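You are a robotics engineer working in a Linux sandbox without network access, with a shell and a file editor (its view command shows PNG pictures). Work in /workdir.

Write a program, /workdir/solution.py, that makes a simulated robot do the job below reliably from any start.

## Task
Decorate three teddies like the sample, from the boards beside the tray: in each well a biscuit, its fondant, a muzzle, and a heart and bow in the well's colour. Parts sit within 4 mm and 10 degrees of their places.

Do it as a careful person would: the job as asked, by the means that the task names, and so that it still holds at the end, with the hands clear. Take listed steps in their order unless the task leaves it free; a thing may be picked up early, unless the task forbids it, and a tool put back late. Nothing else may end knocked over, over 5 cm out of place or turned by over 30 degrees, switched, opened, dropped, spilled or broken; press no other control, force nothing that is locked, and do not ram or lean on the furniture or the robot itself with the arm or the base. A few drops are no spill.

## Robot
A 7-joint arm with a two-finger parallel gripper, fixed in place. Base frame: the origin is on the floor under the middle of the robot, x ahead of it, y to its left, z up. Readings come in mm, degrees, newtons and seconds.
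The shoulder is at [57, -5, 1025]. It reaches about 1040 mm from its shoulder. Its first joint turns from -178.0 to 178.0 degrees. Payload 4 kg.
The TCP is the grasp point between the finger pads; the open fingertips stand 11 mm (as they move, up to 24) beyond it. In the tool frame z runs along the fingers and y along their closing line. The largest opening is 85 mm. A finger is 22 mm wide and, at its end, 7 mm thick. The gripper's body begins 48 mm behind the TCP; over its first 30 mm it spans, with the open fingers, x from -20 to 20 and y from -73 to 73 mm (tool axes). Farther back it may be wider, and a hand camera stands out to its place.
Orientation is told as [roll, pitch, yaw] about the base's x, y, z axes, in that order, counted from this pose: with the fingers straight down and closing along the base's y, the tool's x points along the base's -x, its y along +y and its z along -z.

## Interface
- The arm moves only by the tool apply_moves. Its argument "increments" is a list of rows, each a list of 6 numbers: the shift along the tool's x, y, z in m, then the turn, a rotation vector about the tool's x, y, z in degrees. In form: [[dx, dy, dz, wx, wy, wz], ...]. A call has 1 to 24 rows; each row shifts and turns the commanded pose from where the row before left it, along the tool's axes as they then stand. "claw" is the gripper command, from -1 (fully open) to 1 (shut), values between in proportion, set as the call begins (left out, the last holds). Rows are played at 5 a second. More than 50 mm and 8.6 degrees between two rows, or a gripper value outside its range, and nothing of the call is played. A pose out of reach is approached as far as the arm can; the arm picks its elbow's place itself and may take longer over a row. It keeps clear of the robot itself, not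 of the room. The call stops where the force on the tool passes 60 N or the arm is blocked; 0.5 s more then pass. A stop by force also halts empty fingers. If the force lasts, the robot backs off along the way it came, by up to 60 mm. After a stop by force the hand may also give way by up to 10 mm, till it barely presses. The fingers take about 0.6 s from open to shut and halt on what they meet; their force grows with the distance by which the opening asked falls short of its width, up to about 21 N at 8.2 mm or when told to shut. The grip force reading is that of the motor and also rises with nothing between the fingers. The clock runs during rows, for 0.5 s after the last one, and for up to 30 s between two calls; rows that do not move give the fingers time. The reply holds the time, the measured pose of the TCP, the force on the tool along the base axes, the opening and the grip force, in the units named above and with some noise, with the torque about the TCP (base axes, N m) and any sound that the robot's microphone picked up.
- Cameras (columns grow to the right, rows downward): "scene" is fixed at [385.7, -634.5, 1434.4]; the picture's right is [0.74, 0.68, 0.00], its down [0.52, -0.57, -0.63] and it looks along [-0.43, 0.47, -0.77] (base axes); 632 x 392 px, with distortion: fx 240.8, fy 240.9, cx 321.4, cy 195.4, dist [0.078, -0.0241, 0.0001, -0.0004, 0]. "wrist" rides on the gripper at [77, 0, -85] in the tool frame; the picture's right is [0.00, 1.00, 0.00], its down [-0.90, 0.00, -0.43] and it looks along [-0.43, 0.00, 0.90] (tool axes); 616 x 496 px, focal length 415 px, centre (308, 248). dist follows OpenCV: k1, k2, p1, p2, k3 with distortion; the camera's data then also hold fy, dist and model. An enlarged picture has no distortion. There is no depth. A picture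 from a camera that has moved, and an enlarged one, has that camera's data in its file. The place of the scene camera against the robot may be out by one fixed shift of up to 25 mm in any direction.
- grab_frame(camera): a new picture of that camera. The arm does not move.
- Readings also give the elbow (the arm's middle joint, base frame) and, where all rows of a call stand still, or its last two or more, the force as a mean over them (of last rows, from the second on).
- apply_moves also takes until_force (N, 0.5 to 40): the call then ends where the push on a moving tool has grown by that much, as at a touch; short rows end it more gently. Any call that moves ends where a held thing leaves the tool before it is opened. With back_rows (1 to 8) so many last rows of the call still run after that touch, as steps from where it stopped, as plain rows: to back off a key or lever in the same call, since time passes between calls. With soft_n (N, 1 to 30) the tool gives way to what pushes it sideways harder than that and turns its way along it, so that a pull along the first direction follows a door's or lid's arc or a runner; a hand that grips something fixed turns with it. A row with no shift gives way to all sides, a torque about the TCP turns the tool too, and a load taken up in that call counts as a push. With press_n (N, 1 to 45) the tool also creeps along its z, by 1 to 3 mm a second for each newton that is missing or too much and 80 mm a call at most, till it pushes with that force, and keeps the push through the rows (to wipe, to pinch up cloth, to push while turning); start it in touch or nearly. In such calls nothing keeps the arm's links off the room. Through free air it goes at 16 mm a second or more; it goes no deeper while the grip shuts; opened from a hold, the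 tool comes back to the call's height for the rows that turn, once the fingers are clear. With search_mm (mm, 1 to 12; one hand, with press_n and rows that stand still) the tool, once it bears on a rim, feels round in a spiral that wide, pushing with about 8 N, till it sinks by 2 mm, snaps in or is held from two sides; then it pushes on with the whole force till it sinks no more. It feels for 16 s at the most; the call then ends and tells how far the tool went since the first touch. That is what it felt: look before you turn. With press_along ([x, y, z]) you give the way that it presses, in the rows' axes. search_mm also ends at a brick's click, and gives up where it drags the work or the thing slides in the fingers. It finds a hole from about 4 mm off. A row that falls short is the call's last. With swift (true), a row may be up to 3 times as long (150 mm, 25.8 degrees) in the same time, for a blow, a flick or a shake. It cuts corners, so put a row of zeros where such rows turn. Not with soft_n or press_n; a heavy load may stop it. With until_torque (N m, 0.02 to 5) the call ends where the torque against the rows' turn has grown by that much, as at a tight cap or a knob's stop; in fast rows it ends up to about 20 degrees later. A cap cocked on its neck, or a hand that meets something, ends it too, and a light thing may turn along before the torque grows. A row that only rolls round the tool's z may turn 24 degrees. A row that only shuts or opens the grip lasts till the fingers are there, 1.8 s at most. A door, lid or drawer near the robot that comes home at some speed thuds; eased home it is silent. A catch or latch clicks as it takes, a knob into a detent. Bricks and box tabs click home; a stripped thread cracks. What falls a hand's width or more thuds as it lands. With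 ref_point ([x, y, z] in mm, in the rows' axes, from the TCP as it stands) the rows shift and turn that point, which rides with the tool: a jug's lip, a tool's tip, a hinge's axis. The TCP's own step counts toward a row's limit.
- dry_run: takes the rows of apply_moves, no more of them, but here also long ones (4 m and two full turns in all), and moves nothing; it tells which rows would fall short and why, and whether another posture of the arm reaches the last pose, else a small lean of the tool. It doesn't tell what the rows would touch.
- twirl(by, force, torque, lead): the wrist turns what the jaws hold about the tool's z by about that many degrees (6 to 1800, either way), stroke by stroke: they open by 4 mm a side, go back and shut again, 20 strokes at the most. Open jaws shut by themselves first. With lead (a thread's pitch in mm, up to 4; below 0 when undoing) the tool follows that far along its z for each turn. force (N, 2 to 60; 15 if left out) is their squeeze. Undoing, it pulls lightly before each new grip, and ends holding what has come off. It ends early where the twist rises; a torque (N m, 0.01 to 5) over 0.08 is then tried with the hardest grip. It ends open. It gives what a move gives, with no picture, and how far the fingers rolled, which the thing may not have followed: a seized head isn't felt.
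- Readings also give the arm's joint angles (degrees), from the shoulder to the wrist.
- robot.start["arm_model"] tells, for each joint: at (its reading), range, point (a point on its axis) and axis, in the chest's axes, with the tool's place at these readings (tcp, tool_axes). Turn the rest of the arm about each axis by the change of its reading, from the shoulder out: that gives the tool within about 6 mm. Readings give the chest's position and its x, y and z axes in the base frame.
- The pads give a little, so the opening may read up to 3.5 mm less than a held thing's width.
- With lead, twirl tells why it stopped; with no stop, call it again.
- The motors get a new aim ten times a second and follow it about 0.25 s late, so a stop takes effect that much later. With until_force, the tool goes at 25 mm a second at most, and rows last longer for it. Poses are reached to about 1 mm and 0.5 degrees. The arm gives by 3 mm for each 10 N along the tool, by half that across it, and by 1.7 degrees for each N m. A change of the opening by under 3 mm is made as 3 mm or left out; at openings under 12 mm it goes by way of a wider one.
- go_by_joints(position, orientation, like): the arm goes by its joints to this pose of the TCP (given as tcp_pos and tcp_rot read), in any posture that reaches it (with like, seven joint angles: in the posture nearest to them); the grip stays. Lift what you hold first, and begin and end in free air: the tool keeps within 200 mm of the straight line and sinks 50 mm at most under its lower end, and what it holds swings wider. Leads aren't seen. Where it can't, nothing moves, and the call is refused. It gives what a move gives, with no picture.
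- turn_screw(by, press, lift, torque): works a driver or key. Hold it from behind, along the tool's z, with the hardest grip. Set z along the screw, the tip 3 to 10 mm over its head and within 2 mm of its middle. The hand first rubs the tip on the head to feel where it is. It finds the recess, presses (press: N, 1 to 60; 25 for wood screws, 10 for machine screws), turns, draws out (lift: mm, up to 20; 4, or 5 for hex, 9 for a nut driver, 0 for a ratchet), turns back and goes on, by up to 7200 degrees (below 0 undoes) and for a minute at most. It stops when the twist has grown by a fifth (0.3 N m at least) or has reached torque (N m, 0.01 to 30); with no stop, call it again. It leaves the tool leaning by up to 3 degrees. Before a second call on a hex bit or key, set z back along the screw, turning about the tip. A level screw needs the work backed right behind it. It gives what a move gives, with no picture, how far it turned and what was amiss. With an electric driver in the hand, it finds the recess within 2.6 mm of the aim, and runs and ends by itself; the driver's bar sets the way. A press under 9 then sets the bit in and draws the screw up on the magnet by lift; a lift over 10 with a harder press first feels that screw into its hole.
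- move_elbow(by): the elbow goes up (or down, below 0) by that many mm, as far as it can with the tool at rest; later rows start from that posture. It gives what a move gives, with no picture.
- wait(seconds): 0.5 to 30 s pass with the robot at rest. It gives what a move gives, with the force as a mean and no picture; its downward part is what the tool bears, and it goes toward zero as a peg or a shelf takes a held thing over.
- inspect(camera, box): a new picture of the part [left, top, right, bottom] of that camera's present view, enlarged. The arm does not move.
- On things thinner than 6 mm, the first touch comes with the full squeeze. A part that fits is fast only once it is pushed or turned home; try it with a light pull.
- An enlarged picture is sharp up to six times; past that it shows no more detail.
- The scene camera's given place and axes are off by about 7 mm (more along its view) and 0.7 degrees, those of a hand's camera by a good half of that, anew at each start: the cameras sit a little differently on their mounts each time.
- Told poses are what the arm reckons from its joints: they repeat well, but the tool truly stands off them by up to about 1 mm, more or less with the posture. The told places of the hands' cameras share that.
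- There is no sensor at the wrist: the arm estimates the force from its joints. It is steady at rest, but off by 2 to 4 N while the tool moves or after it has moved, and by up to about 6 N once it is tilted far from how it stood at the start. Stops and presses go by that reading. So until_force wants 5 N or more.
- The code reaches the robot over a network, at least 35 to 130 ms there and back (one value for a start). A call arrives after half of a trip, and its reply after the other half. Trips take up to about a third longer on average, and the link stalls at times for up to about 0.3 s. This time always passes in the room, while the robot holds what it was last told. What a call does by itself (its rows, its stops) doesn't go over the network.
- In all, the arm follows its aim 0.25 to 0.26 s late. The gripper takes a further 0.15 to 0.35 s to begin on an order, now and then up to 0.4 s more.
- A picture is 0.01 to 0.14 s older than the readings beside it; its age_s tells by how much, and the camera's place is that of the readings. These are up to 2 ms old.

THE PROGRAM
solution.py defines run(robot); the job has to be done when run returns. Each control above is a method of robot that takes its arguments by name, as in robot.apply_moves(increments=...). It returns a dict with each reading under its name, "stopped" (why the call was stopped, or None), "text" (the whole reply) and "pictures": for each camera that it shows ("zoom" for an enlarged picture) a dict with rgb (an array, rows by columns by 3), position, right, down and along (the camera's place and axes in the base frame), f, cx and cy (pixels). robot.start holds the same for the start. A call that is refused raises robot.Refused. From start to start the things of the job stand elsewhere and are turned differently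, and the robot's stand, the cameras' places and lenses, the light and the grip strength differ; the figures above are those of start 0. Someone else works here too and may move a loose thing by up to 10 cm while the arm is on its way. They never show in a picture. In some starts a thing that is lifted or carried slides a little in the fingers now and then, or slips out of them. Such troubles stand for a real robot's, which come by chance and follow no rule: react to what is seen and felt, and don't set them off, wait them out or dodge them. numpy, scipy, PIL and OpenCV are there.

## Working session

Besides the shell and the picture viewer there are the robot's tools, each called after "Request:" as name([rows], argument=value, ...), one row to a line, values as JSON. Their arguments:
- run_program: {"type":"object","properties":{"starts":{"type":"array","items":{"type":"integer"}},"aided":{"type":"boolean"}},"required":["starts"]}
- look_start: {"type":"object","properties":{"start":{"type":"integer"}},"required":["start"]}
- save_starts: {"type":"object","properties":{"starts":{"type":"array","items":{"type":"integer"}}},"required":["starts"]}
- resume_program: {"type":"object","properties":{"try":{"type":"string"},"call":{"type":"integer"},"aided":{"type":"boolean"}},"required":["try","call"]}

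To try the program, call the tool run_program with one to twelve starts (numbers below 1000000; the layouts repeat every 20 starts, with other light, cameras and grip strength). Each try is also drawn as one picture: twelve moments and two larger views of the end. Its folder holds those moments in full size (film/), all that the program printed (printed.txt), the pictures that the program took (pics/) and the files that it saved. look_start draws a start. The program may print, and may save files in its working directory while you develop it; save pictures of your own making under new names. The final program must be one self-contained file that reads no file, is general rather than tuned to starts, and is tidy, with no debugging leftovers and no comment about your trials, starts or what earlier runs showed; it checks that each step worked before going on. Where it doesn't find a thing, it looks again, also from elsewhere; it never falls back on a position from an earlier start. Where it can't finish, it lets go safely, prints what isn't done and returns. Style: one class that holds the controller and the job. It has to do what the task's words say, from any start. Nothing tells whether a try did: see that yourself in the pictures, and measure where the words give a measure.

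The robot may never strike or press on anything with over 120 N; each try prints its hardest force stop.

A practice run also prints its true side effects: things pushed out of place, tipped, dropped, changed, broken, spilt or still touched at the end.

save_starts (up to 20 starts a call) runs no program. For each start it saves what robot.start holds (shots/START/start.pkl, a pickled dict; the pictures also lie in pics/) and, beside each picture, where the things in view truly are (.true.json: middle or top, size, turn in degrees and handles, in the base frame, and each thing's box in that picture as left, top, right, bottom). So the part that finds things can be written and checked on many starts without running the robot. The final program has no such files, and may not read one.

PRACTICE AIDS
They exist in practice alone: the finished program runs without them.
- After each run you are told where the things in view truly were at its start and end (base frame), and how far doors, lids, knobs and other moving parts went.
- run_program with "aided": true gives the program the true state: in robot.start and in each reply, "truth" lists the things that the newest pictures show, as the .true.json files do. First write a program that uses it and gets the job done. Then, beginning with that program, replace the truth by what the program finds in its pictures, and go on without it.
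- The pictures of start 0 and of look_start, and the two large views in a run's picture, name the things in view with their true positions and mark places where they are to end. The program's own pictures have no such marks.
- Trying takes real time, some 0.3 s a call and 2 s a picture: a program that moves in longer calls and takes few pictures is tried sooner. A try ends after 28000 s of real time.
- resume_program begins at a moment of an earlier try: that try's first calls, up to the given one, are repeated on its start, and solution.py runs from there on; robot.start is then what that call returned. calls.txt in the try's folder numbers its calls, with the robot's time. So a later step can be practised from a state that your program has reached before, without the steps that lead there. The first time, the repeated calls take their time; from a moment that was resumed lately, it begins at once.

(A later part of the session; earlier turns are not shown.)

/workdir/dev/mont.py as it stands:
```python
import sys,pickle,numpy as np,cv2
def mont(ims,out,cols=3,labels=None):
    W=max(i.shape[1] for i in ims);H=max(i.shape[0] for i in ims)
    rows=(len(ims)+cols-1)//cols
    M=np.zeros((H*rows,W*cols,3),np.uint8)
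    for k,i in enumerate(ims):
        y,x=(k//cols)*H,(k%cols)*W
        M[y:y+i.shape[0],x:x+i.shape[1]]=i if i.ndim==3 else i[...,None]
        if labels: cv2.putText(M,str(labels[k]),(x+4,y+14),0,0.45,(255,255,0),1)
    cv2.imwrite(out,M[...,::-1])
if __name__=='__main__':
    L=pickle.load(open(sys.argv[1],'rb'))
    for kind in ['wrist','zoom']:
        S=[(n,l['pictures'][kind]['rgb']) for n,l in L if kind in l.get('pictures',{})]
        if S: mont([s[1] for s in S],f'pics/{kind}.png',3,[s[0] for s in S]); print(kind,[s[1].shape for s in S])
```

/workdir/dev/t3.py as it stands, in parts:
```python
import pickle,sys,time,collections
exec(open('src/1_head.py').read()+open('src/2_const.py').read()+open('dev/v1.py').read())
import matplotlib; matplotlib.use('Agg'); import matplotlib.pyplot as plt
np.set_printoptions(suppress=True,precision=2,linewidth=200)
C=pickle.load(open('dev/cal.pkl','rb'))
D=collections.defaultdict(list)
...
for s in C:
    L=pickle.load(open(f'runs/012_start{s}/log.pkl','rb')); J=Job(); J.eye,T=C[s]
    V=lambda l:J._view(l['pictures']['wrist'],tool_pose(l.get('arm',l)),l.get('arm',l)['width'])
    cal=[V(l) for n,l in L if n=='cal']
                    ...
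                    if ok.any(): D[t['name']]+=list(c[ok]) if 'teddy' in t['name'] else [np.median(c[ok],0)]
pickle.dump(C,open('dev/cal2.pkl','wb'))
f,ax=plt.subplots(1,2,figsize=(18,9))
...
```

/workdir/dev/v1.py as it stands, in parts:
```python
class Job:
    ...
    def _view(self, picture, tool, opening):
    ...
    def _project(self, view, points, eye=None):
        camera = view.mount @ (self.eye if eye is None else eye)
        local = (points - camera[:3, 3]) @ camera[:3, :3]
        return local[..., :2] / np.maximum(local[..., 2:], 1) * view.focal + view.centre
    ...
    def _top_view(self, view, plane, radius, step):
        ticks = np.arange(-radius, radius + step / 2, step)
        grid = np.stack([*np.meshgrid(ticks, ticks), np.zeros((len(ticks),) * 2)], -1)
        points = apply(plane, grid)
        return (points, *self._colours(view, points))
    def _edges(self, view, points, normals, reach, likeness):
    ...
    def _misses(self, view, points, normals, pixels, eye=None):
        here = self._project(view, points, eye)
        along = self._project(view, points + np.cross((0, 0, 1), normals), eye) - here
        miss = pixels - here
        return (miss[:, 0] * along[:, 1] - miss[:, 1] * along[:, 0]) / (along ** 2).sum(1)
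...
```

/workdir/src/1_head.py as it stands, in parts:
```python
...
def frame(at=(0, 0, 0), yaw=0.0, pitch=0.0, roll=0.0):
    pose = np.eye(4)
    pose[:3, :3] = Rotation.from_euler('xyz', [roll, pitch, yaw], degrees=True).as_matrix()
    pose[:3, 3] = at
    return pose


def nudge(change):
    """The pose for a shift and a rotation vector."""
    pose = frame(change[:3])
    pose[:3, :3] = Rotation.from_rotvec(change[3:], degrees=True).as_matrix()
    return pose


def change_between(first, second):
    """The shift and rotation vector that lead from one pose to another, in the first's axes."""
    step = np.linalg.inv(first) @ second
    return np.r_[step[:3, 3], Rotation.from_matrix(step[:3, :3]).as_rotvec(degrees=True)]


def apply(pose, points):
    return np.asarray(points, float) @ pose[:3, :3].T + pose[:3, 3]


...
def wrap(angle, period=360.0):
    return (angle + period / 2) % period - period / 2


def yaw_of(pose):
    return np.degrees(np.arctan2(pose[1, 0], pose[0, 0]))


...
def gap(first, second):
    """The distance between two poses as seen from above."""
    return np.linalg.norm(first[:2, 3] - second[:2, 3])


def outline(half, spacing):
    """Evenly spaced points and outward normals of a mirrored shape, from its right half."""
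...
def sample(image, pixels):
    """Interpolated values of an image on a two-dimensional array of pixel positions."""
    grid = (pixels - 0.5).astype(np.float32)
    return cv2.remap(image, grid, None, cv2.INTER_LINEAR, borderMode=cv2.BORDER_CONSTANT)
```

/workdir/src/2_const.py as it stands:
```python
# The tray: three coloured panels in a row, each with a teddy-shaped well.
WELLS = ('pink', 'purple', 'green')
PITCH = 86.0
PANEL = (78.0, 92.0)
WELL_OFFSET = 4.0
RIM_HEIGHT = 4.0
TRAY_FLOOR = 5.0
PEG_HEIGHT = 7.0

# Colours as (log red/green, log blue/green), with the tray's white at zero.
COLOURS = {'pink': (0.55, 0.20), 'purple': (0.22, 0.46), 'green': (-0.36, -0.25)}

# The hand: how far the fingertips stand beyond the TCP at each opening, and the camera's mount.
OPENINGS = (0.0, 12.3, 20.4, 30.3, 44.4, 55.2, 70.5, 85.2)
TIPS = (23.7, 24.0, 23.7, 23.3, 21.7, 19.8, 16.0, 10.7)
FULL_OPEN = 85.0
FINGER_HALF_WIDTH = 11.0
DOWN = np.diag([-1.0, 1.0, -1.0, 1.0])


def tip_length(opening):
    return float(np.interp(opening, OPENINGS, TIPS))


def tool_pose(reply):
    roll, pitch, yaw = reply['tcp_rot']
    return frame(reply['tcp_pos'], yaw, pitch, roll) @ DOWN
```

```bash
cd /workdir; python - <<'E'
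s=open('dev/t3.py').read()
s=s.replace("import matplotlib; matplotlib.use('Agg'); import matplotlib.pyplot as plt\n","")
s=s[:s.index("f,ax=")]+'''
im=np.full((900,1500,3),255,np.uint8)
cols=[(255,0,0),(120,120,120),(0,120,255),(0,160,0),(200,0,200),(0,0,0),(255,200,0),(0,0,255),(100,50,0),(0,200,200)]
for g in np.arange(-1.4,1.1,.2):
    cv2.line(im,(int(400+g*400),0),(int(400+g*400),899),(220,220,220)); cv2.line(im,(0,int(330-g*400)),(820,int(330-g*400)),(220,220,220))
    cv2.putText(im,'%.1f'%g,(int(400+g*400),890),0,.4,(0,0,0)); cv2.putText(im,'%.1f'%g,(0,int(330-g*400)),0,.4,(0,0,0))
for i,(k,v) in enumerate(D.items()):
    v=np.array(v); print(k,np.median(v,0),v.std(0)); cv2.putText(im,k,(860,20+18*i),0,.5,cols[i])
    for a,b,l in v:
        cv2.circle(im,(int(400+a*400),int(330-b*400)),2,cols[i],-1); cv2.circle(im,(int(860+np.hypot(a,b)*450),int(400-l*250)),2,cols[i],-1)
cv2.imwrite('pics/a.png',im)
'''
open('dev/t3.py','w').write(s)
E
python dev/t3.py
```

```text
0 [ 0.05 -0.01  5.3 ] [0.   0.   0.05]
1 [ 0.01 -0.03  5.05] [0.   0.01 0.06]
2 [ 0.02 -0.04  4.96] [0.   0.   0.04]
4 [ 0.03 -0.05  4.88] [0.   0.   0.04]
5 [ 0.02 -0.04  4.95] [0.   0.   0.09]
6 [ 0.04 -0.06  5.08] [0.   0.   0.06]
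8 [ 0.03 -0.03  5.05] [0.   0.   0.08]
9 [ 0.03 -0.04  5.12] [0.   0.   0.02]
10 [0.   0.03 4.95] [0.   0.   0.06]
12 [-0.03  0.01  5.03] [0.   0.   0.04]
panel [ 0.2   0.17 -0.32] [0.32 0.3  0.19]
table [ 0.1   0.01 -0.51] [0.01 0.02 0.17]
bare teddy biscuit [ 0.22 -0.47 -0.25] [0.03 0.02 0.17]
sugar muzzle [ 0.05 -0.1   0.04] [0.01 0.02 0.2 ]
biscuit board [-0.29  0.19 -0.24] [0.01 0.01 0.05]
fondant teddy cover [ 0.19 -0.23 -0.36] [0.02 0.03 0.22]
tummy heart [ 0.2   0.22 -0.44] [0.32 0.32 0.16]
sugar bow [ 0.23  0.23 -0.43] [0.24 0.18 0.18]
drying board [-0.03  0.04 -0.42] [0.01 0.01 0.08]
sample teddy [ 0.11 -0.74 -0.18] [0.01 0.04 0.17]
```

View /workdir/pics/a.png

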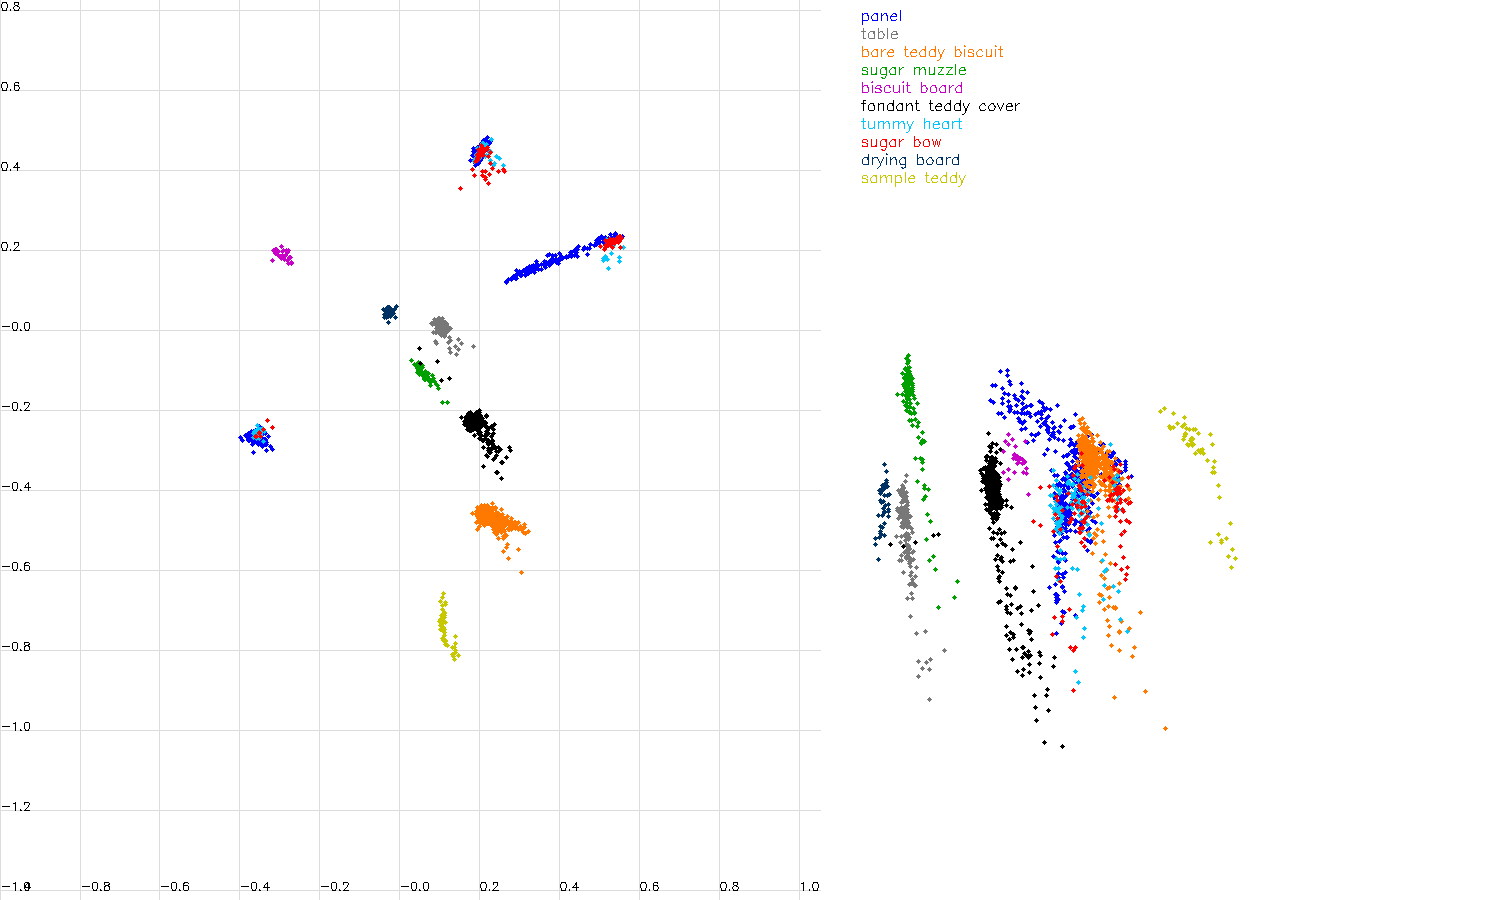

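```bash
cd /workdir; cat > src/2_const.py <<'E'
# The tray: three coloured panels in a row, each with a teddy-shaped well.
WELLS = ('pink', 'purple', 'green')
PITCH = 86.0
PANEL = (78.0, 92.0)
WELL_OFFSET = 4.0
RIM_HEIGHT = 4.0
TRAY_FLOOR = 5.0
PEG_HEIGHT = 7.0

# Colours as (log red/green, log blue/green), with the tray's white at zero.
COLOURS = {'pink': (0.53, 0.22), 'purple': (0.21, 0.44), 'green': (-0.35, -0.26),
           'yellow': (0.11, -0.75), 'golden': (0.25, -0.48), 'tan': (0.19, -0.24),
           'cream': (0.05, -0.10)}
SHADE_TINT = np.float32([0.06, -0.09, 0.0])

BISCUIT = [
    (0, 27.1), (3.7, 27), (6.6, 26.6), (9.3, 25.9), (10.7, 25.8), (12.6, 28.2), (13.9, 29.3),
    (15.4, 30), (16.4, 30.2), (18.6, 30), (20.4, 29), (21.5, 27.7), (22.4, 25.3), (22.5, 23.2),
    (22.2, 21.9), (20.7, 18.9), (20.7, 17.6), (21.2, 14.2), (21.2, 12.4), (20.9, 10.2),
    (19.7, 6.2), (18.8, 4.2), (17, 1.1), (16.5, -0.1), (18.2, -2.9), (21.6, -7.3), (23.3, -8.9),
    (26.6, -10.4), (28.5, -12.3), (29.3, -13.9), (29.9, -16), (30, -18.3), (29.1, -22.1),
    (27.1, -25.3), (24.3, -27.9), (21.6, -29.3), (19.1, -29.9), (16.2, -30.1), (13.4, -29.8),
    (9.2, -28.8), (4.5, -29.9), (0, -30.2)]
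FONDANT = [
    (0, 26.2), (4.9, 25.8), (9.5, 24.8), (11.1, 24.8), (12.1, 25.7), (13.5, 27.6), (14.4, 28.4),
    (15.8, 29), (16.8, 29.2), (18.5, 28.9), (19.7, 28.2), (20.5, 27.3), (21.4, 25.3),
    (21.6, 23.8), (21.2, 21.8), (19.7, 18.9), (20.2, 14.1), (20, 10.5), (18.7, 6.4), (17.4, 3.7),
    (16, 1.4), (15.6, -0.4), (16.4, -2.2), (21.2, -8.4), (22.6, -9.7), (25.9, -11.1),
    (27.9, -13.1), (29, -16.2), (29, -18.6), (28.4, -21.2), (27, -23.9), (24.7, -26.4),
    (21, -28.5), (18.4, -29.1), (16.3, -29.1), (14.3, -28.9), (10.6, -28), (9, -27.9),
    (4.8, -28.9), (0, -29.2)]
MUZZLE = [(7 * np.sin(a), 7 * np.cos(a)) for a in np.linspace(0, np.pi, 19)]
HEART = [
    (0, 5.5), (1.5, 7.2), (2.7, 8.1), (3.6, 8.5), (4.6, 8.6), (6.1, 8.5), (7.4, 7.9), (8.3, 7.2),
    (9.4, 5.2), (9.6, 4.1), (9.5, 2.3), (9.1, 1), (7.7, -1.4), (5.3, -4.3), (4.1, -5.5),
    (0.8, -8.4), (0, -8.7)]
BOW = [
    (0, 3.2), (1.3, 2.9), (2.3, 2.3), (4.7, 3.9), (7, 4.9), (8.3, 5.2), (9.3, 5), (9.8, 4.6),
    (10.4, 3.2), (10.6, 1.6), (10.6, -1.6), (10.4, -3.2), (9.8, -4.6), (9.3, -5), (8.3, -5.2),
    (7, -4.9), (4.7, -3.9), (2.3, -2.3), (1.3, -2.9), (0, -3.2)]


def part_type(name, half, colour, level, height, walls, period, dots, grip):
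    points, normals = outline(half, 1.5 if len(half) > 30 else 0.8)
    return SimpleNamespace(name=name, points=points, normals=normals, colour=colour, level=level,
                           height=height, walls=walls, period=period, dots=dots,
                           radius=np.linalg.norm(points, axis=1).max(), **grip)


PARTS = {part.name: part for part in (
    part_type('biscuit', BISCUIT, 'golden', 0, 6, (0.5, 5), 360, [],
              dict(grip_y=9, width=41.5, squeeze=4.0, depth=-1.0)),
    part_type('fondant', FONDANT, 'tan', 6, 3, (0.3, 2.5), 360, [(-9.9, 16, 3.3), (9.9, 16, 3.3)],
              dict(grip_y=12, width=40.5, squeeze=2.5, depth=2.0)),
    part_type('muzzle', MUZZLE, 'cream', 9, 5, (0.5, 3.5), 0, [(0, 0, 5)],
              dict(grip_y=0, width=12.8, squeeze=3.5, depth=0.7)),
    part_type('heart', HEART, None, 9, 4.5, (0.5, 3.5), 360, [],
              dict(grip_y=2, width=18.0, squeeze=3.5, depth=1.0)),
    part_type('bow', BOW, None, 9, 4, (0.5, 3), 180, [],
              dict(grip_y=0, width=20.0, squeeze=3.5, depth=1.0)))}

# The hand: how far the fingertips stand beyond the TCP at each opening, and the camera's mount.
OPENINGS = (0.0, 12.3, 20.4, 30.3, 44.4, 55.2, 70.5, 85.2)
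TIPS = (23.7, 24.0, 23.7, 23.3, 21.7, 19.8, 16.0, 10.7)
FULL_OPEN = 85.0
FINGER_HALF_WIDTH = 11.0
DOWN = np.diag([-1.0, 1.0, -1.0, 1.0])


def tip_length(opening):
    return float(np.interp(opening, OPENINGS, TIPS))


def tool_pose(reply):
    roll, pitch, yaw = reply['tcp_rot']
    return frame(reply['tcp_pos'], yaw, pitch, roll) @ DOWN


E
cat > dev/v2.py <<'E'
class Job(Job):
    def _colours(self, view, points):
        pixels = self._project(view, points)
        colours = sample(view.colour, pixels) - self.white
        shade = np.clip(-0.5 - colours[..., 2:], 0, 1.2)
        return colours - shade * SHADE_TINT, sample(view.clear, pixels) > 0.99
    def _spot(self, view, part, colour, around, radius):
        step = 1.0 if part.radius > 20 else 0.6
        plane = frame(around + np.array([0, 0, part.walls[1]]))
        points, colours, clear = self._top_view(view, plane, radius + part.radius + 3, step)
        alike = (clear * np.exp(-(np.linalg.norm(colours[..., :2] - COLOURS[colour], axis=-1) / 0.14) ** 4)).astype(np.float32)
        smooth = cv2.GaussianBlur(colours * np.float32([1, 1, 0.4]), (0, 0), 1.2)
        dy, dx = np.gradient(smooth, step, axis=(0, 1))
        strength = (dx ** 2 + dy ** 2).sum(-1) + 0.025 ** 2
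        inside = cv2.erode(clear.astype(np.uint8), np.ones((5, 5)))
        grain = (np.dstack([(dx ** 2 - dy ** 2).sum(-1), (2 * dx * dy).sum(-1)]) * (inside / strength)[..., None]).astype(np.float32)
        half = int(part.radius / step) + 2
        yaws = np.arange(0, part.period or 1, 6 if part.radius > 20 else 10)
        scores = []
        for yaw in yaws:
            turn = frame(yaw=yaw)
            edge = np.round(apply(turn, part.points)[:, :2] / step + half).astype(np.int32)
            body = cv2.fillPoly(np.zeros((2 * half + 1,) * 2, np.float32), [np.round(apply(turn, part.points - part.normals)[:, :2] / step + half).astype(np.int32)], 1)
            nx, ny, _ = apply(turn, part.normals).T
            rim = np.zeros(body.shape + (2,), np.float32)
            np.add.at(rim, (edge[:, 1], edge[:, 0]), np.c_[nx ** 2 - ny ** 2, 2 * nx * ny] / len(edge))
            scores.append(cv2.matchTemplate(alike, body / body.sum(), cv2.TM_CCORR) * cv2.matchTemplate(grain, rim, cv2.TM_CCORR))
        best, which = np.max(scores, 0), np.argmax(scores, 0)
        found = []
        while best.max() > 0.2 and len(found) < 8:
            row, column = np.unravel_index(best.argmax(), best.shape)
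            at = points[row + half, column + half]
            found.append((best.max(), frame((at[0], at[1], around[2]), yaws[which[row, column]])))
            cv2.circle(best, (int(column), int(row)), int(0.9 * part.radius / step), 0, -1)
        return found
    def _silhouette(self, view, part, pose):
        eye = apply(np.linalg.inv(pose), (view.mount @ self.eye)[:3, 3])
        facing = ((eye - part.points) * part.normals).sum(1) > 0
        return part.points + np.where(facing, *part.walls)[:, None] * (0, 0, 1)
    def _dots(self, view, part, pose, reach):
        found = []
        for dot in part.dots:
            points, colours, clear = self._top_view(view, pose @ frame(dot), 6.0, 0.25)
            light = np.ascontiguousarray(colours[..., 2])
            ring = cv2.morphologyEx(light, cv2.MORPH_CLOSE, cv2.getStructuringElement(cv2.MORPH_ELLIPSE, (23, 23)))
            dark = cv2.GaussianBlur((ring - light) * clear, (0, 0), 2.5)
            near = np.linalg.norm(points - apply(pose, dot), axis=-1) < reach
            peak = np.unravel_index((dark * near).argmax(), dark.shape)
            weight = np.maximum(dark - 0.5 * dark[peak], 0) * (np.linalg.norm(points - points[peak], axis=-1) < 2.5)
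            if dark[peak] > 0.12:
                middle = (points * weight[..., None]).sum((0, 1)) / weight.sum()
                found.append((dot, self._project(view, middle), dark[peak]))
        return found
    def _fit(self, views, part, colour, pose, free, reaches=(3, 2, 1.5)):
        tint = np.array(COLOURS[colour])
        for reach in reaches:
            rims, edges, dots = [], [], []
            seen = 0
            for view in views:
                inner, clear = self._colours(view, apply(pose, part.points - 2 * part.normals + (0, 0, part.height))[None])
                own = np.median(inner[clear], axis=0) if clear.any() else np.zeros(3)
                def likeness(c):
                    return -np.minimum(np.linalg.norm((c - own) * (1, 1, 0.08), axis=-1), 0.4)
                rim = self._silhouette(view, part, pose)
                pixels, clear, peak = self._edges(view, apply(pose, rim), part.normals @ pose[:3, :3].T, reach, likeness)
                good = clear & (peak > 0.025)
                seen += clear.sum()
                edges.append((view, rim[good], part.normals[good], pixels[good]))
                dots += [(view, *d) for d in self._dots(view, part, pose, reach)]
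            def misses(values):
                change = np.zeros(7); change[list(free) + [6]] = values
                moved = pose @ nudge(change[:6])
                out = [self._misses(v, apply(moved, rim + change[6] * n), n @ moved[:3, :3].T, px) for v, rim, n, px in edges]
                for v, dot, px, _ in dots:
                    at = apply(moved, dot)
                    out += [(self._project(v, at) - px) * np.linalg.norm(at - v.mount[:3, 3]) / v.focal] * 12
                return np.concatenate(out + [0.02 * values, values[-1:]])
            fit = least_squares(misses, np.zeros(len(free) + 1), loss='cauchy', f_scale=reach / 4)
            change = np.zeros(7); change[list(free) + [6]] = fit.x
            pose = pose @ nudge(change[:6])
        n = sum(len(e[1]) for e in edges)
        return SimpleNamespace(pose=pose, match=(abs(fit.fun[:n]) < 0.8).sum() / max(seen, 1), seen=seen / len(views) / len(part.points), dots=[round(float(d[3]),2) for d in dots], grow=fit.x[-1], off=np.linalg.norm(own[:2] - tint))
E
cat > dev/t4.py <<'E'
import pickle,sys,time,collections
exec(open('src/1_head.py').read()+open('src/2_const.py').read()+open('dev/v1.py').read()+open('dev/v2.py').read())
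np.set_printoptions(suppress=True,precision=1,linewidth=200)
C=pickle.load(open('dev/cal2.pkl','rb'))
NM={'bare teddy biscuit':'biscuit','fondant teddy cover':'fondant','tummy heart':'heart','sugar bow':'bow','sugar muzzle':'muzzle'}
R=collections.defaultdict(list)
for s in C:
    L=pickle.load(open(f'runs/012_start{s}/log.pkl','rb')); J=Job(); J.eye,T,J.white=C[s]; J.white=J.white.astype(np.float32)
    V=lambda l:J._view(l['pictures']['wrist'],tool_pose(l.get('arm',l)),l.get('arm',l)['width'])
    D=dict(L); allT=[t for n,l in L if n=='survey' for t in l['truth']]
    for name,k in NM.items():
        t=sorted([t for t in allT if t['name']==name],key=lambda t:np.linalg.norm(np.array(t['centre'][:2])-[60,0]))[0]
        A,B=V(D['A '+name]),V(D['B '+name]); part=PARTS[k]; col=part.colour or {'heart':'purple','bow':'pink'}[k]
        P=frame([*t['centre'][:2],T[2,3]+7],t['yaw'])
        t0=time.time(); F=J._spot(B,part,col,P[:3,3],60); t1=time.time()-t0
        if not F: print(s,k,'none'); continue
        sc,p=min(F,key=lambda f:gap(f[1],P))
        if part.period<360: p=frame(p[:3,3],t['yaw']+(wrap(yaw_of(p)-t['yaw'],180) if part.period else 0))
        fr=(0,1,5) if part.period else (0,1)
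        t0=time.time(); f=J._fit([B],part,col,p,fr); t2=time.time()-t0; a=J._fit([A],part,col,p,fr); g=J._fit([A,B],part,col,f.pose,(0,1,2,3,4,5) if part.period else (0,1,2,3,4)); h=J._fit([A,B],part,col,f.pose,fr+(2,))
        R[k].append(f'{s:2d} sc %s B %s A %s z %.1f 6d %s m %.2f %.2f seen %.2f gr %.2f off %.2f dots %s t %.1f %.1f'%([round(float(x[0]),2) for x in F],change_between(P,f.pose)[[0,1,5]],change_between(P,a.pose)[[0,1,5]],h.pose[2,3]-P[2,3],change_between(P,g.pose)[2:5],f.match,a.match,f.seen,f.grow,f.off,g.dots,t1,t2))
for k in R: print(k); print('\n'.join(R[k]))
E
python dev/t4.py
```

```text
biscuit
 0 sc [0.87, 0.28] B [-0.4  0.7  0. ] A [-0.3  0.7  0. ] z -0.2 6d [0.  1.  0.2] m 0.99 0.98 seen 1.00 gr -0.62 off 0.04 dots [] t 0.2 0.0
 1 sc [0.9, 0.4] B [0.1 0.2 0.3] A [ 0.1 -0.   0.2] z -0.6 6d [-0.5  0.6  0.4] m 0.98 1.00 seen 1.00 gr -0.62 off 0.04 dots [] t 0.2 0.0
 2 sc [0.85, 0.39] B [ 0.4 -0.4 -0.1] A [ 0.3 -0.4 -0.3] z -0.1 6d [0.1 0.9 0.3] m 0.98 0.99 seen 1.00 gr -0.62 off 0.04 dots [] t 0.2 0.0
 4 sc [0.88, 0.42] B [0.6 0.6 0.6] A [0.6 0.6 0.5] z -0.2 6d [-0.1  1.   0.6] m 0.97 0.99 seen 1.00 gr -0.66 off 0.05 dots [] t 0.2 0.0
 5 sc [0.89, 0.43] B [ 0.3 -1.   0.6] A [-0.6 -1.1  0.5] z -0.4 6d [-0.3  0.4  0.6] m 0.98 0.99 seen 1.00 gr -0.61 off 0.05 dots [] t 0.2 0.0
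 6 sc [0.85, 0.33] B [0.3 0.4 0.1] A [0.5 0.5 0. ] z -0.1 6d [0.1 0.9 0.4] m 0.97 0.99 seen 1.00 gr -0.71 off 0.05 dots [] t 0.2 0.0
 8 sc [0.87, 0.27] B [1.3 0.4 0.5] A [1.3 0.3 0.5] z -0.4 6d [-0.3  0.7  0.7] m 0.97 0.98 seen 1.00 gr -0.62 off 0.04 dots [] t 0.2 0.0
 9 sc [0.9] B [1.1 1.4 0.2] A [0.8 1.6 0.1] z 0.1 6d [0.3 1.  0.5] m 0.97 0.99 seen 1.00 gr -0.63 off 0.05 dots [] t 0.2 0.0
10 sc [0.9, 0.36] B [ 0.2 -0.9 -0.2] A [ 0.4 -0.7 -0.2] z 0.3 6d [0.4 0.6 0.1] m 0.97 1.00 seen 1.00 gr -0.54 off 0.06 dots [] t 0.2 0.0
12 sc [0.89, 0.35] B [-1.3  0.8  0.2] A [-1.5  0.7  0.1] z -0.5 6d [-0.3  0.9  0.4] m 0.98 1.00 seen 1.00 gr -0.69 off 0.04 dots [] t 0.2 0.0
fondant
 0 sc [0.9, 0.47] B [0.1 1.5 0.5] A [0.  1.4 0.4] z -0.5 6d [-0.3  0.7  0.4] m 1.00 1.00 seen 1.00 gr 0.19 off 0.02 dots [0.88, 0.94, 0.95, 0.99] t 0.2 0.0
 1 sc [0.84, 0.39] B [-0.1  0.5 -0.1] A [-0.   0.5 -0.1] z -0.4 6d [-0.2  0.5  0.3] m 1.00 1.00 seen 1.00 gr 0.10 off 0.02 dots [1.04, 1.1, 1.09, 1.18] t 0.2 0.0
 2 sc [0.89, 0.41] B [-0.2 -0.8  0.4] A [-0.  -0.7  0.3] z -0.2 6d [0.  0.7 0.4] m 0.99 1.00 seen 1.00 gr 0.26 off 0.02 dots [0.95, 1.05, 1.05, 1.1] t 0.2 0.0
 4 sc [0.84, 0.43] B [ 0.9 -1.  -0.1] A [ 0.6 -1.1 -0. ] z -0.5 6d [-0.1  1.   0.4] m 0.99 1.00 seen 1.00 gr 0.23 off 0.01 dots [0.9, 0.96, 1.0, 1.01] t 0.2 0.0
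 5 sc [0.9] B [-0.7 -1.2  1.1] A [-1.8 -1.4  1. ] z -0.6 6d [-0.5  0.4  0.7] m 0.99 1.00 seen 1.00 gr 0.20 off 0.01 dots [0.97, 1.04, 1.05, 1.11] t 0.2 0.0
 6 sc [0.89, 0.24] B [ 0.6 -0.1  0.4] A [0.7 0.  0.5] z -0.3 6d [0.  1.1 0.4] m 0.98 1.00 seen 1.00 gr 0.12 off 0.01 dots [0.93, 0.98, 0.98, 1.09] t 0.2 0.0
 8 sc [0.9] B [ 0.9 -0.1  0.4] A [ 1.  -0.3  0.3] z -0.7 6d [-0.5  0.6  0.3] m 0.99 1.00 seen 1.00 gr 0.18 off 0.01 dots [0.89, 0.94, 0.94, 1.02] t 0.2 0.0
 9 sc [0.9, 0.48] B [0.5 1.1 0.3] A [0.6 1.2 0.3] z -0.2 6d [0.  0.8 0.3] m 0.99 1.00 seen 1.00 gr 0.20 off 0.01 dots [0.79, 0.85, 0.86, 0.89] t 0.2 0.0
10 sc [0.89, 0.34] B [-0.9 -0.2 -0.5] A [-0.6 -0.4 -0.5] z -0.6 6d [-0.6  0.4  0.1] m 0.98 1.00 seen 1.00 gr 0.19 off 0.01 dots [0.95, 0.99, 0.99, 1.03] t 0.2 0.0
12 sc [0.9, 0.43] B [-1.4  1.3  0.4] A [-1.3  1.3  0.4] z -0.3 6d [-0.1  0.7  0.4] m 0.99 1.00 seen 1.00 gr 0.12 off 0.02 dots [0.94, 0.98, 1.0, 1.04] t 0.2 0.0
heart
 0 sc [0.88] B [-0.3  1.   1.1] A [-0.4  0.7  0.7] z -0.7 6d [-0.9  6.   1.3] m 0.99 0.99 seen 1.00 gr 0.04 off 0.01 dots [] t 0.2 0.0
 1 sc [0.86, 0.23] B [0.  0.5 0.2] A [0.1 0.9 0.6] z 0.9 6d [0.7 3.8 1.4] m 1.00 0.99 seen 1.00 gr 0.04 off 0.02 dots [] t 0.1 0.0
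 2 sc [0.86] B [0.7 0.  1.1] A [ 0.5 -0.2  1.1] z -0.5 6d [-0.6  4.8 -0.4] m 1.00 0.99 seen 1.00 gr 0.01 off 0.02 dots [] t 0.1 0.0
 4 sc [0.85] B [0.4 0.1 1.1] A [ 0.4 -0.   0.9] z -0.4 6d [-0.5  6.1  1.5] m 1.00 0.99 seen 1.00 gr 0.02 off 0.01 dots [] t 0.1 0.0
 5 sc [0.87, 0.2] B [-0.5 -0.6  2. ] A [-1.6 -0.9  1.8] z -0.7 6d [ -0.8   6.8 -12.2] m 1.00 0.99 seen 1.00 gr 0.02 off 0.02 dots [] t 0.1 0.0
 6 sc [0.89] B [ 0.7 -0.1  1.9] A [ 0.9 -0.8  1.1] z -1.6 6d [-1.8  5.   2.6] m 1.00 0.99 seen 1.00 gr 0.03 off 0.01 dots [] t 0.1 0.0
 8 sc [0.88] B [ 0.6 -0.1  1.3] A [ 0.8 -0.2  0.8] z -0.3 6d [-0.4  3.8  2.2] m 1.00 0.99 seen 1.00 gr 0.04 off 0.01 dots [] t 0.1 0.0
 9 sc [0.88] B [-0.2  1.4  1.3] A [0.1 1.1 1.2] z -0.4 6d [-0.7  5.4  5.1] m 1.00 0.99 seen 1.00 gr -0.00 off 0.02 dots [] t 0.1 0.0
10 sc [0.89] B [-1.1  0.1  0. ] A [-0.5 -0.2 -0.3] z -0.5 6d [-0.8  3.6  6. ] m 0.99 0.99 seen 1.00 gr 0.03 off 0.01 dots [] t 0.1 0.0
12 sc [0.85] B [-1.2  1.5  1.3] A [-1.1  1.1  1.1] z -0.9 6d [-1.   4.1  2.6] m 0.99 0.99 seen 1.00 gr -0.01 off 0.02 dots [] t 0.1 0.0
bow
 0 sc [0.86] B [-0.3  0.7  0.5] A [-0.1  1.   0.4] z 0.5 6d [0.5 0.9 0.8] m 0.99 1.00 seen 1.00 gr 0.08 off 0.01 dots [] t 0.1 0.0
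 1 sc [0.81] B [ 0.3 -0.1 -0.3] A [ 0.4  0.3 -0.2] z 0.8 6d [ 0.8 -0.8  1.9] m 1.00 1.00 seen 1.00 gr 0.07 off 0.01 dots [] t 0.1 0.0
 2 sc [0.84] B [-0.  -0.6  0.8] A [ 0.2 -0.3  0.2] z 0.6 6d [ 0.6 -0.7  3. ] m 1.00 1.00 seen 1.00 gr 0.06 off 0.01 dots [] t 0.1 0.0
 4 sc [0.81] B [ 0.6 -0.6  0.1] A [ 0.4 -0.5 -0.1] z 0.2 6d [ 0.3 -0.4 -0.8] m 1.00 1.00 seen 1.00 gr 0.08 off 0.02 dots [] t 0.1 0.0
 5 sc [0.84] B [-1.  -1.5  1. ] A [-2.1 -1.1  0.8] z 0.7 6d [ 0.8 -4.8 -1.7] m 1.00 1.00 seen 1.00 gr 0.12 off 0.00 dots [] t 0.1 0.0
 6 sc [0.86] B [ 0.5 -0.5  0.3] A [ 0.6 -0.8  0.3] z -0.6 6d [-0.6  0.9  0.3] m 0.99 0.99 seen 1.00 gr 0.07 off 0.01 dots [] t 0.1 0.0
 8 sc [0.86] B [ 0.7 -0.4  0.3] A [ 0.7 -0.4  0.3] z -0.1 6d [-0.1 -0.1 -0.4] m 1.00 1.00 seen 1.00 gr 0.10 off 0.00 dots [] t 0.1 0.0
 9 sc [0.85] B [1.  1.  0.9] A [1.2 1.  0.3] z 0.2 6d [0.2 1.4 1.4] m 1.00 0.99 seen 1.00 gr 0.05 off 0.01 dots [] t 0.1 0.0
10 sc [0.87] B [-1.  -0.3 -0.3] A [-0.7  0.3 -0.3] z 1.1 6d [1.1 0.7 2.6] m 1.00 1.00 seen 1.00 gr 0.09 off 0.00 dots [] t 0.1 0.0
12 sc [0.86] B [-1.7  1.1  0.8] A [-1.8  1.3  0.4] z 0.3 6d [0.2 0.5 0.6] m 1.00 1.00 seen 1.00 gr 0.03 off 0.01 dots [] t 0.1 0.0
muzzle
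 0 sc [0.95, 0.95, 0.33] B [0.  0.5 0. ] A [0.1 0.7 0. ] z 0.3 6d [0.4 2.7 1.3] m 1.00 1.00 seen 1.00 gr -0.01 off 0.01 dots [1.26, 1.29] t 0.0 0.0
 1 sc [0.94, 0.93] B [ 0.3 -0.  -0. ] A [ 0.3 -0.2 -0. ] z -0.4 6d [-0.4  2.7  1.4] m 1.00 1.00 seen 1.00 gr -0.05 off 0.02 dots [1.37, 1.4] t 0.0 0.0
 2 sc [0.95, 0.95] B [ 0.3 -1.1  0. ] A [ 0.3 -1.1  0. ] z -0.0 6d [ 0.   2.1 -0.3] m 1.00 1.00 seen 1.00 gr 0.03 off 0.02 dots [1.3, 1.37] t 0.0 0.0
 4 sc [0.95, 0.95, 0.34] B [0.  0.2 0. ] A [-0.2  0.1  0. ] z -0.1 6d [-0.   3.3 -1.2] m 1.00 1.00 seen 1.00 gr 0.05 off 0.02 dots [1.28, 1.37] t 0.0 0.0
 5 sc [0.95, 0.94, 0.28] B [ 0.1 -1.9 -0. ] A [-1.  -2.2 -0. ] z -0.6 6d [-0.6  0.5 -9.8] m 1.00 1.00 seen 1.00 gr -0.03 off 0.03 dots [1.33, 1.46] t 0.0 0.0
 6 sc [0.95, 0.95, 0.64] B [ 0.6 -0.   0. ] A [ 0.8 -0.2  0. ] z -0.5 6d [-0.4  3.7  0.8] m 1.00 1.00 seen 1.00 gr -0.01 off 0.02 dots [1.28, 1.35] t 0.0 0.0
 8 sc [0.94, 0.94, 0.25] B [ 0.6 -1.   0. ] A [ 0.5 -0.4  0. ] z 1.2 6d [ 1.2  2.9 -1.7] m 1.00 1.00 seen 1.00 gr 0.01 off 0.04 dots [1.24, 1.3] t 0.0 0.0
 9 sc [0.96, 0.95] B [-0.3  1.1 -0. ] A [ 0.2  1.5 -0. ] z 0.8 6d [0.8 2.5 0.7] m 1.00 1.00 seen 1.00 gr 0.11 off 0.02 dots [1.15, 1.23] t 0.0 0.0
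10 sc [0.94, 0.93] B [ 0.  -1.5  0. ] A [ 0.6 -1.2  0. ] z 0.7 6d [0.7 1.  2.8] m 1.00 1.00 seen 1.00 gr 0.08 off 0.03 dots [1.29, 1.35] t 0.0 0.0
12 sc [0.95, 0.95] B [-1.5 -0.2  0. ] A [-1.3 -0.4  0. ] z -0.5 6d [-0.5  2.9  0.8] m 1.00 1.00 seen 1.00 gr -0.03 off 0.03 dots [1.27, 1.45] t 0.0 0.0
```

```bash
cd /workdir; cat > dev/t5.py <<'E'
import pickle,sys
sys.path.insert(0,'dev')
from mont import mont
exec(open('src/1_head.py').read()+open('src/2_const.py').read()+open('dev/v1.py').read()+open('dev/v2.py').read())
for s in (0,5):
    st=pickle.load(open(f'shots/{s}/start.pkl','rb')); print(st['arm_model'] if s==0 else st['arm_model']['joints'][1] if 'joints' in st['arm_model'] else '',st['chest position'],st['tcp_pos'])
print([pickle.load(open(f'shots/{s}/start.pkl','rb'))['chest position'] for s in range(0,20,3)])
C=pickle.load(open('dev/cal2.pkl','rb')); ims=[]
for s in (9,4):
    L=pickle.load(open(f'runs/012_start{s}/log.pkl','rb')); J=Job(); J.eye=C[s][0]; D=dict(L)
    for n in ('survey','B bare teddy biscuit','B sugar muzzle'):
        l=D[n]; v=J._view(l['pictures']['wrist'],tool_pose(l['arm']),l['arm']['width']); im=(255*(v.rgb/255)**.6).astype(np.uint8)
        cs,_=cv2.findContours(v.clear.astype(np.uint8),cv2.RETR_LIST,1); cv2.drawContours(im,cs,-1,(255,0,0),1); ims.append(im[250:])
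mont(ims,'pics/a.png',3)
import json,glob,collections
N=collections.defaultdict(list)
for s in range(20):
    T=[t for f in glob.glob(f'shots/{s}/pics/*.true.json') for t in json.load(open(f))['things']]
    tr=[t for t in T if t['name']=='teddy tray'][0]
    for t in T: N[t['name']].append(np.r_[apply(np.linalg.inv(frame(tr['centre'],tr['yaw'])),t['centre'])[:2],t.get('foot_top_z',[0,t.get('top_z',0)])[1]])
for k,v in N.items(): print(k,np.min(v,0).round(),np.max(v,0).round())
E
python dev/t5.py
```

```text
{'at': [-31.83, 27.45, -63.98, 90.62, 25.12, 77.78, 145.0], 'range': [[-175.0, 175.0], [-126.0, 126.0], [-175.0, 175.0], [2.0, 145.0], [-175.0, 175.0], [-117.0, 117.0], [-175.0, 175.0]], 'point': [[60.0, 0.0, -128.4], [57.2, -4.6, 0.0], [136.2, -61.1, 186.7], [215.7, -107.2, 376.0], [379.7, 14.7, 334.5], [464.4, 74.3, 312.1], [464.4, 74.3, 144.7]], 'axis': [[0.0, 0.0, 1.0], [0.5274, 0.8496, 0.0], [-0.3916, 0.2431, -0.8874], [-0.4462, 0.7933, 0.4143], [-0.8004, -0.5608, 0.2117], [-0.5739, 0.8189, -0.0007], [-0.0003, 0.0006, 1.0]], 'slides': [False, False, False, False, False, False, False], 'tcp': [464.4, 74.2, 2.6], 'tool_axes': [[-1.0, -0.0004, -0.0003], [-0.0004, 1.0, -0.0006], [0.0003, -0.0006, -1.0]]} [-0.1, -0.1, 1024.9] [464.4, 74.4, 1027.4]
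 [0.2, 0.0, 1024.5] [448.5, 98.9, 1068.0]
[[-0.1, -0.1, 1024.9], [-0.1, -0.2, 1024.8], [-0.1, 0.0, 1024.8], [-0.1, -0.1, 1024.7], [0.0, 0.2, 1024.8], [-0.1, 0.0, 1024.7], [-0.1, -0.0, 1024.8]]
teddy tray [ -0.  -0. 759.] [  0.   0. 759.]
bare teddy biscuit [-432.  -83.  768.] [-200.   71.  768.]
fondant teddy cover [195. -45. 765.] [436. 143. 766.]
tummy heart [ 176. -120.  766.] [390.  58. 767.]
sugar bow [ 213. -156.  767.] [431.  45. 767.]
drying board [279. -77. 762.] [305.  64. 762.]
sugar muzzle [-330. -144.  767.] [-187.  -37.  767.]
biscuit board [-314.  -99.  762.] [-285.   -3.  762.]
sample teddy [-391. -148.  771.] [-369.  -32.  771.]
rolling pin [ 65. 149. 776.] [117. 216. 776.]
fondant bear [-316.  119.  759.] [-316.  119.  759.]
fondant heart [ 43. 269. 760.] [ 43. 269. 760.]
```

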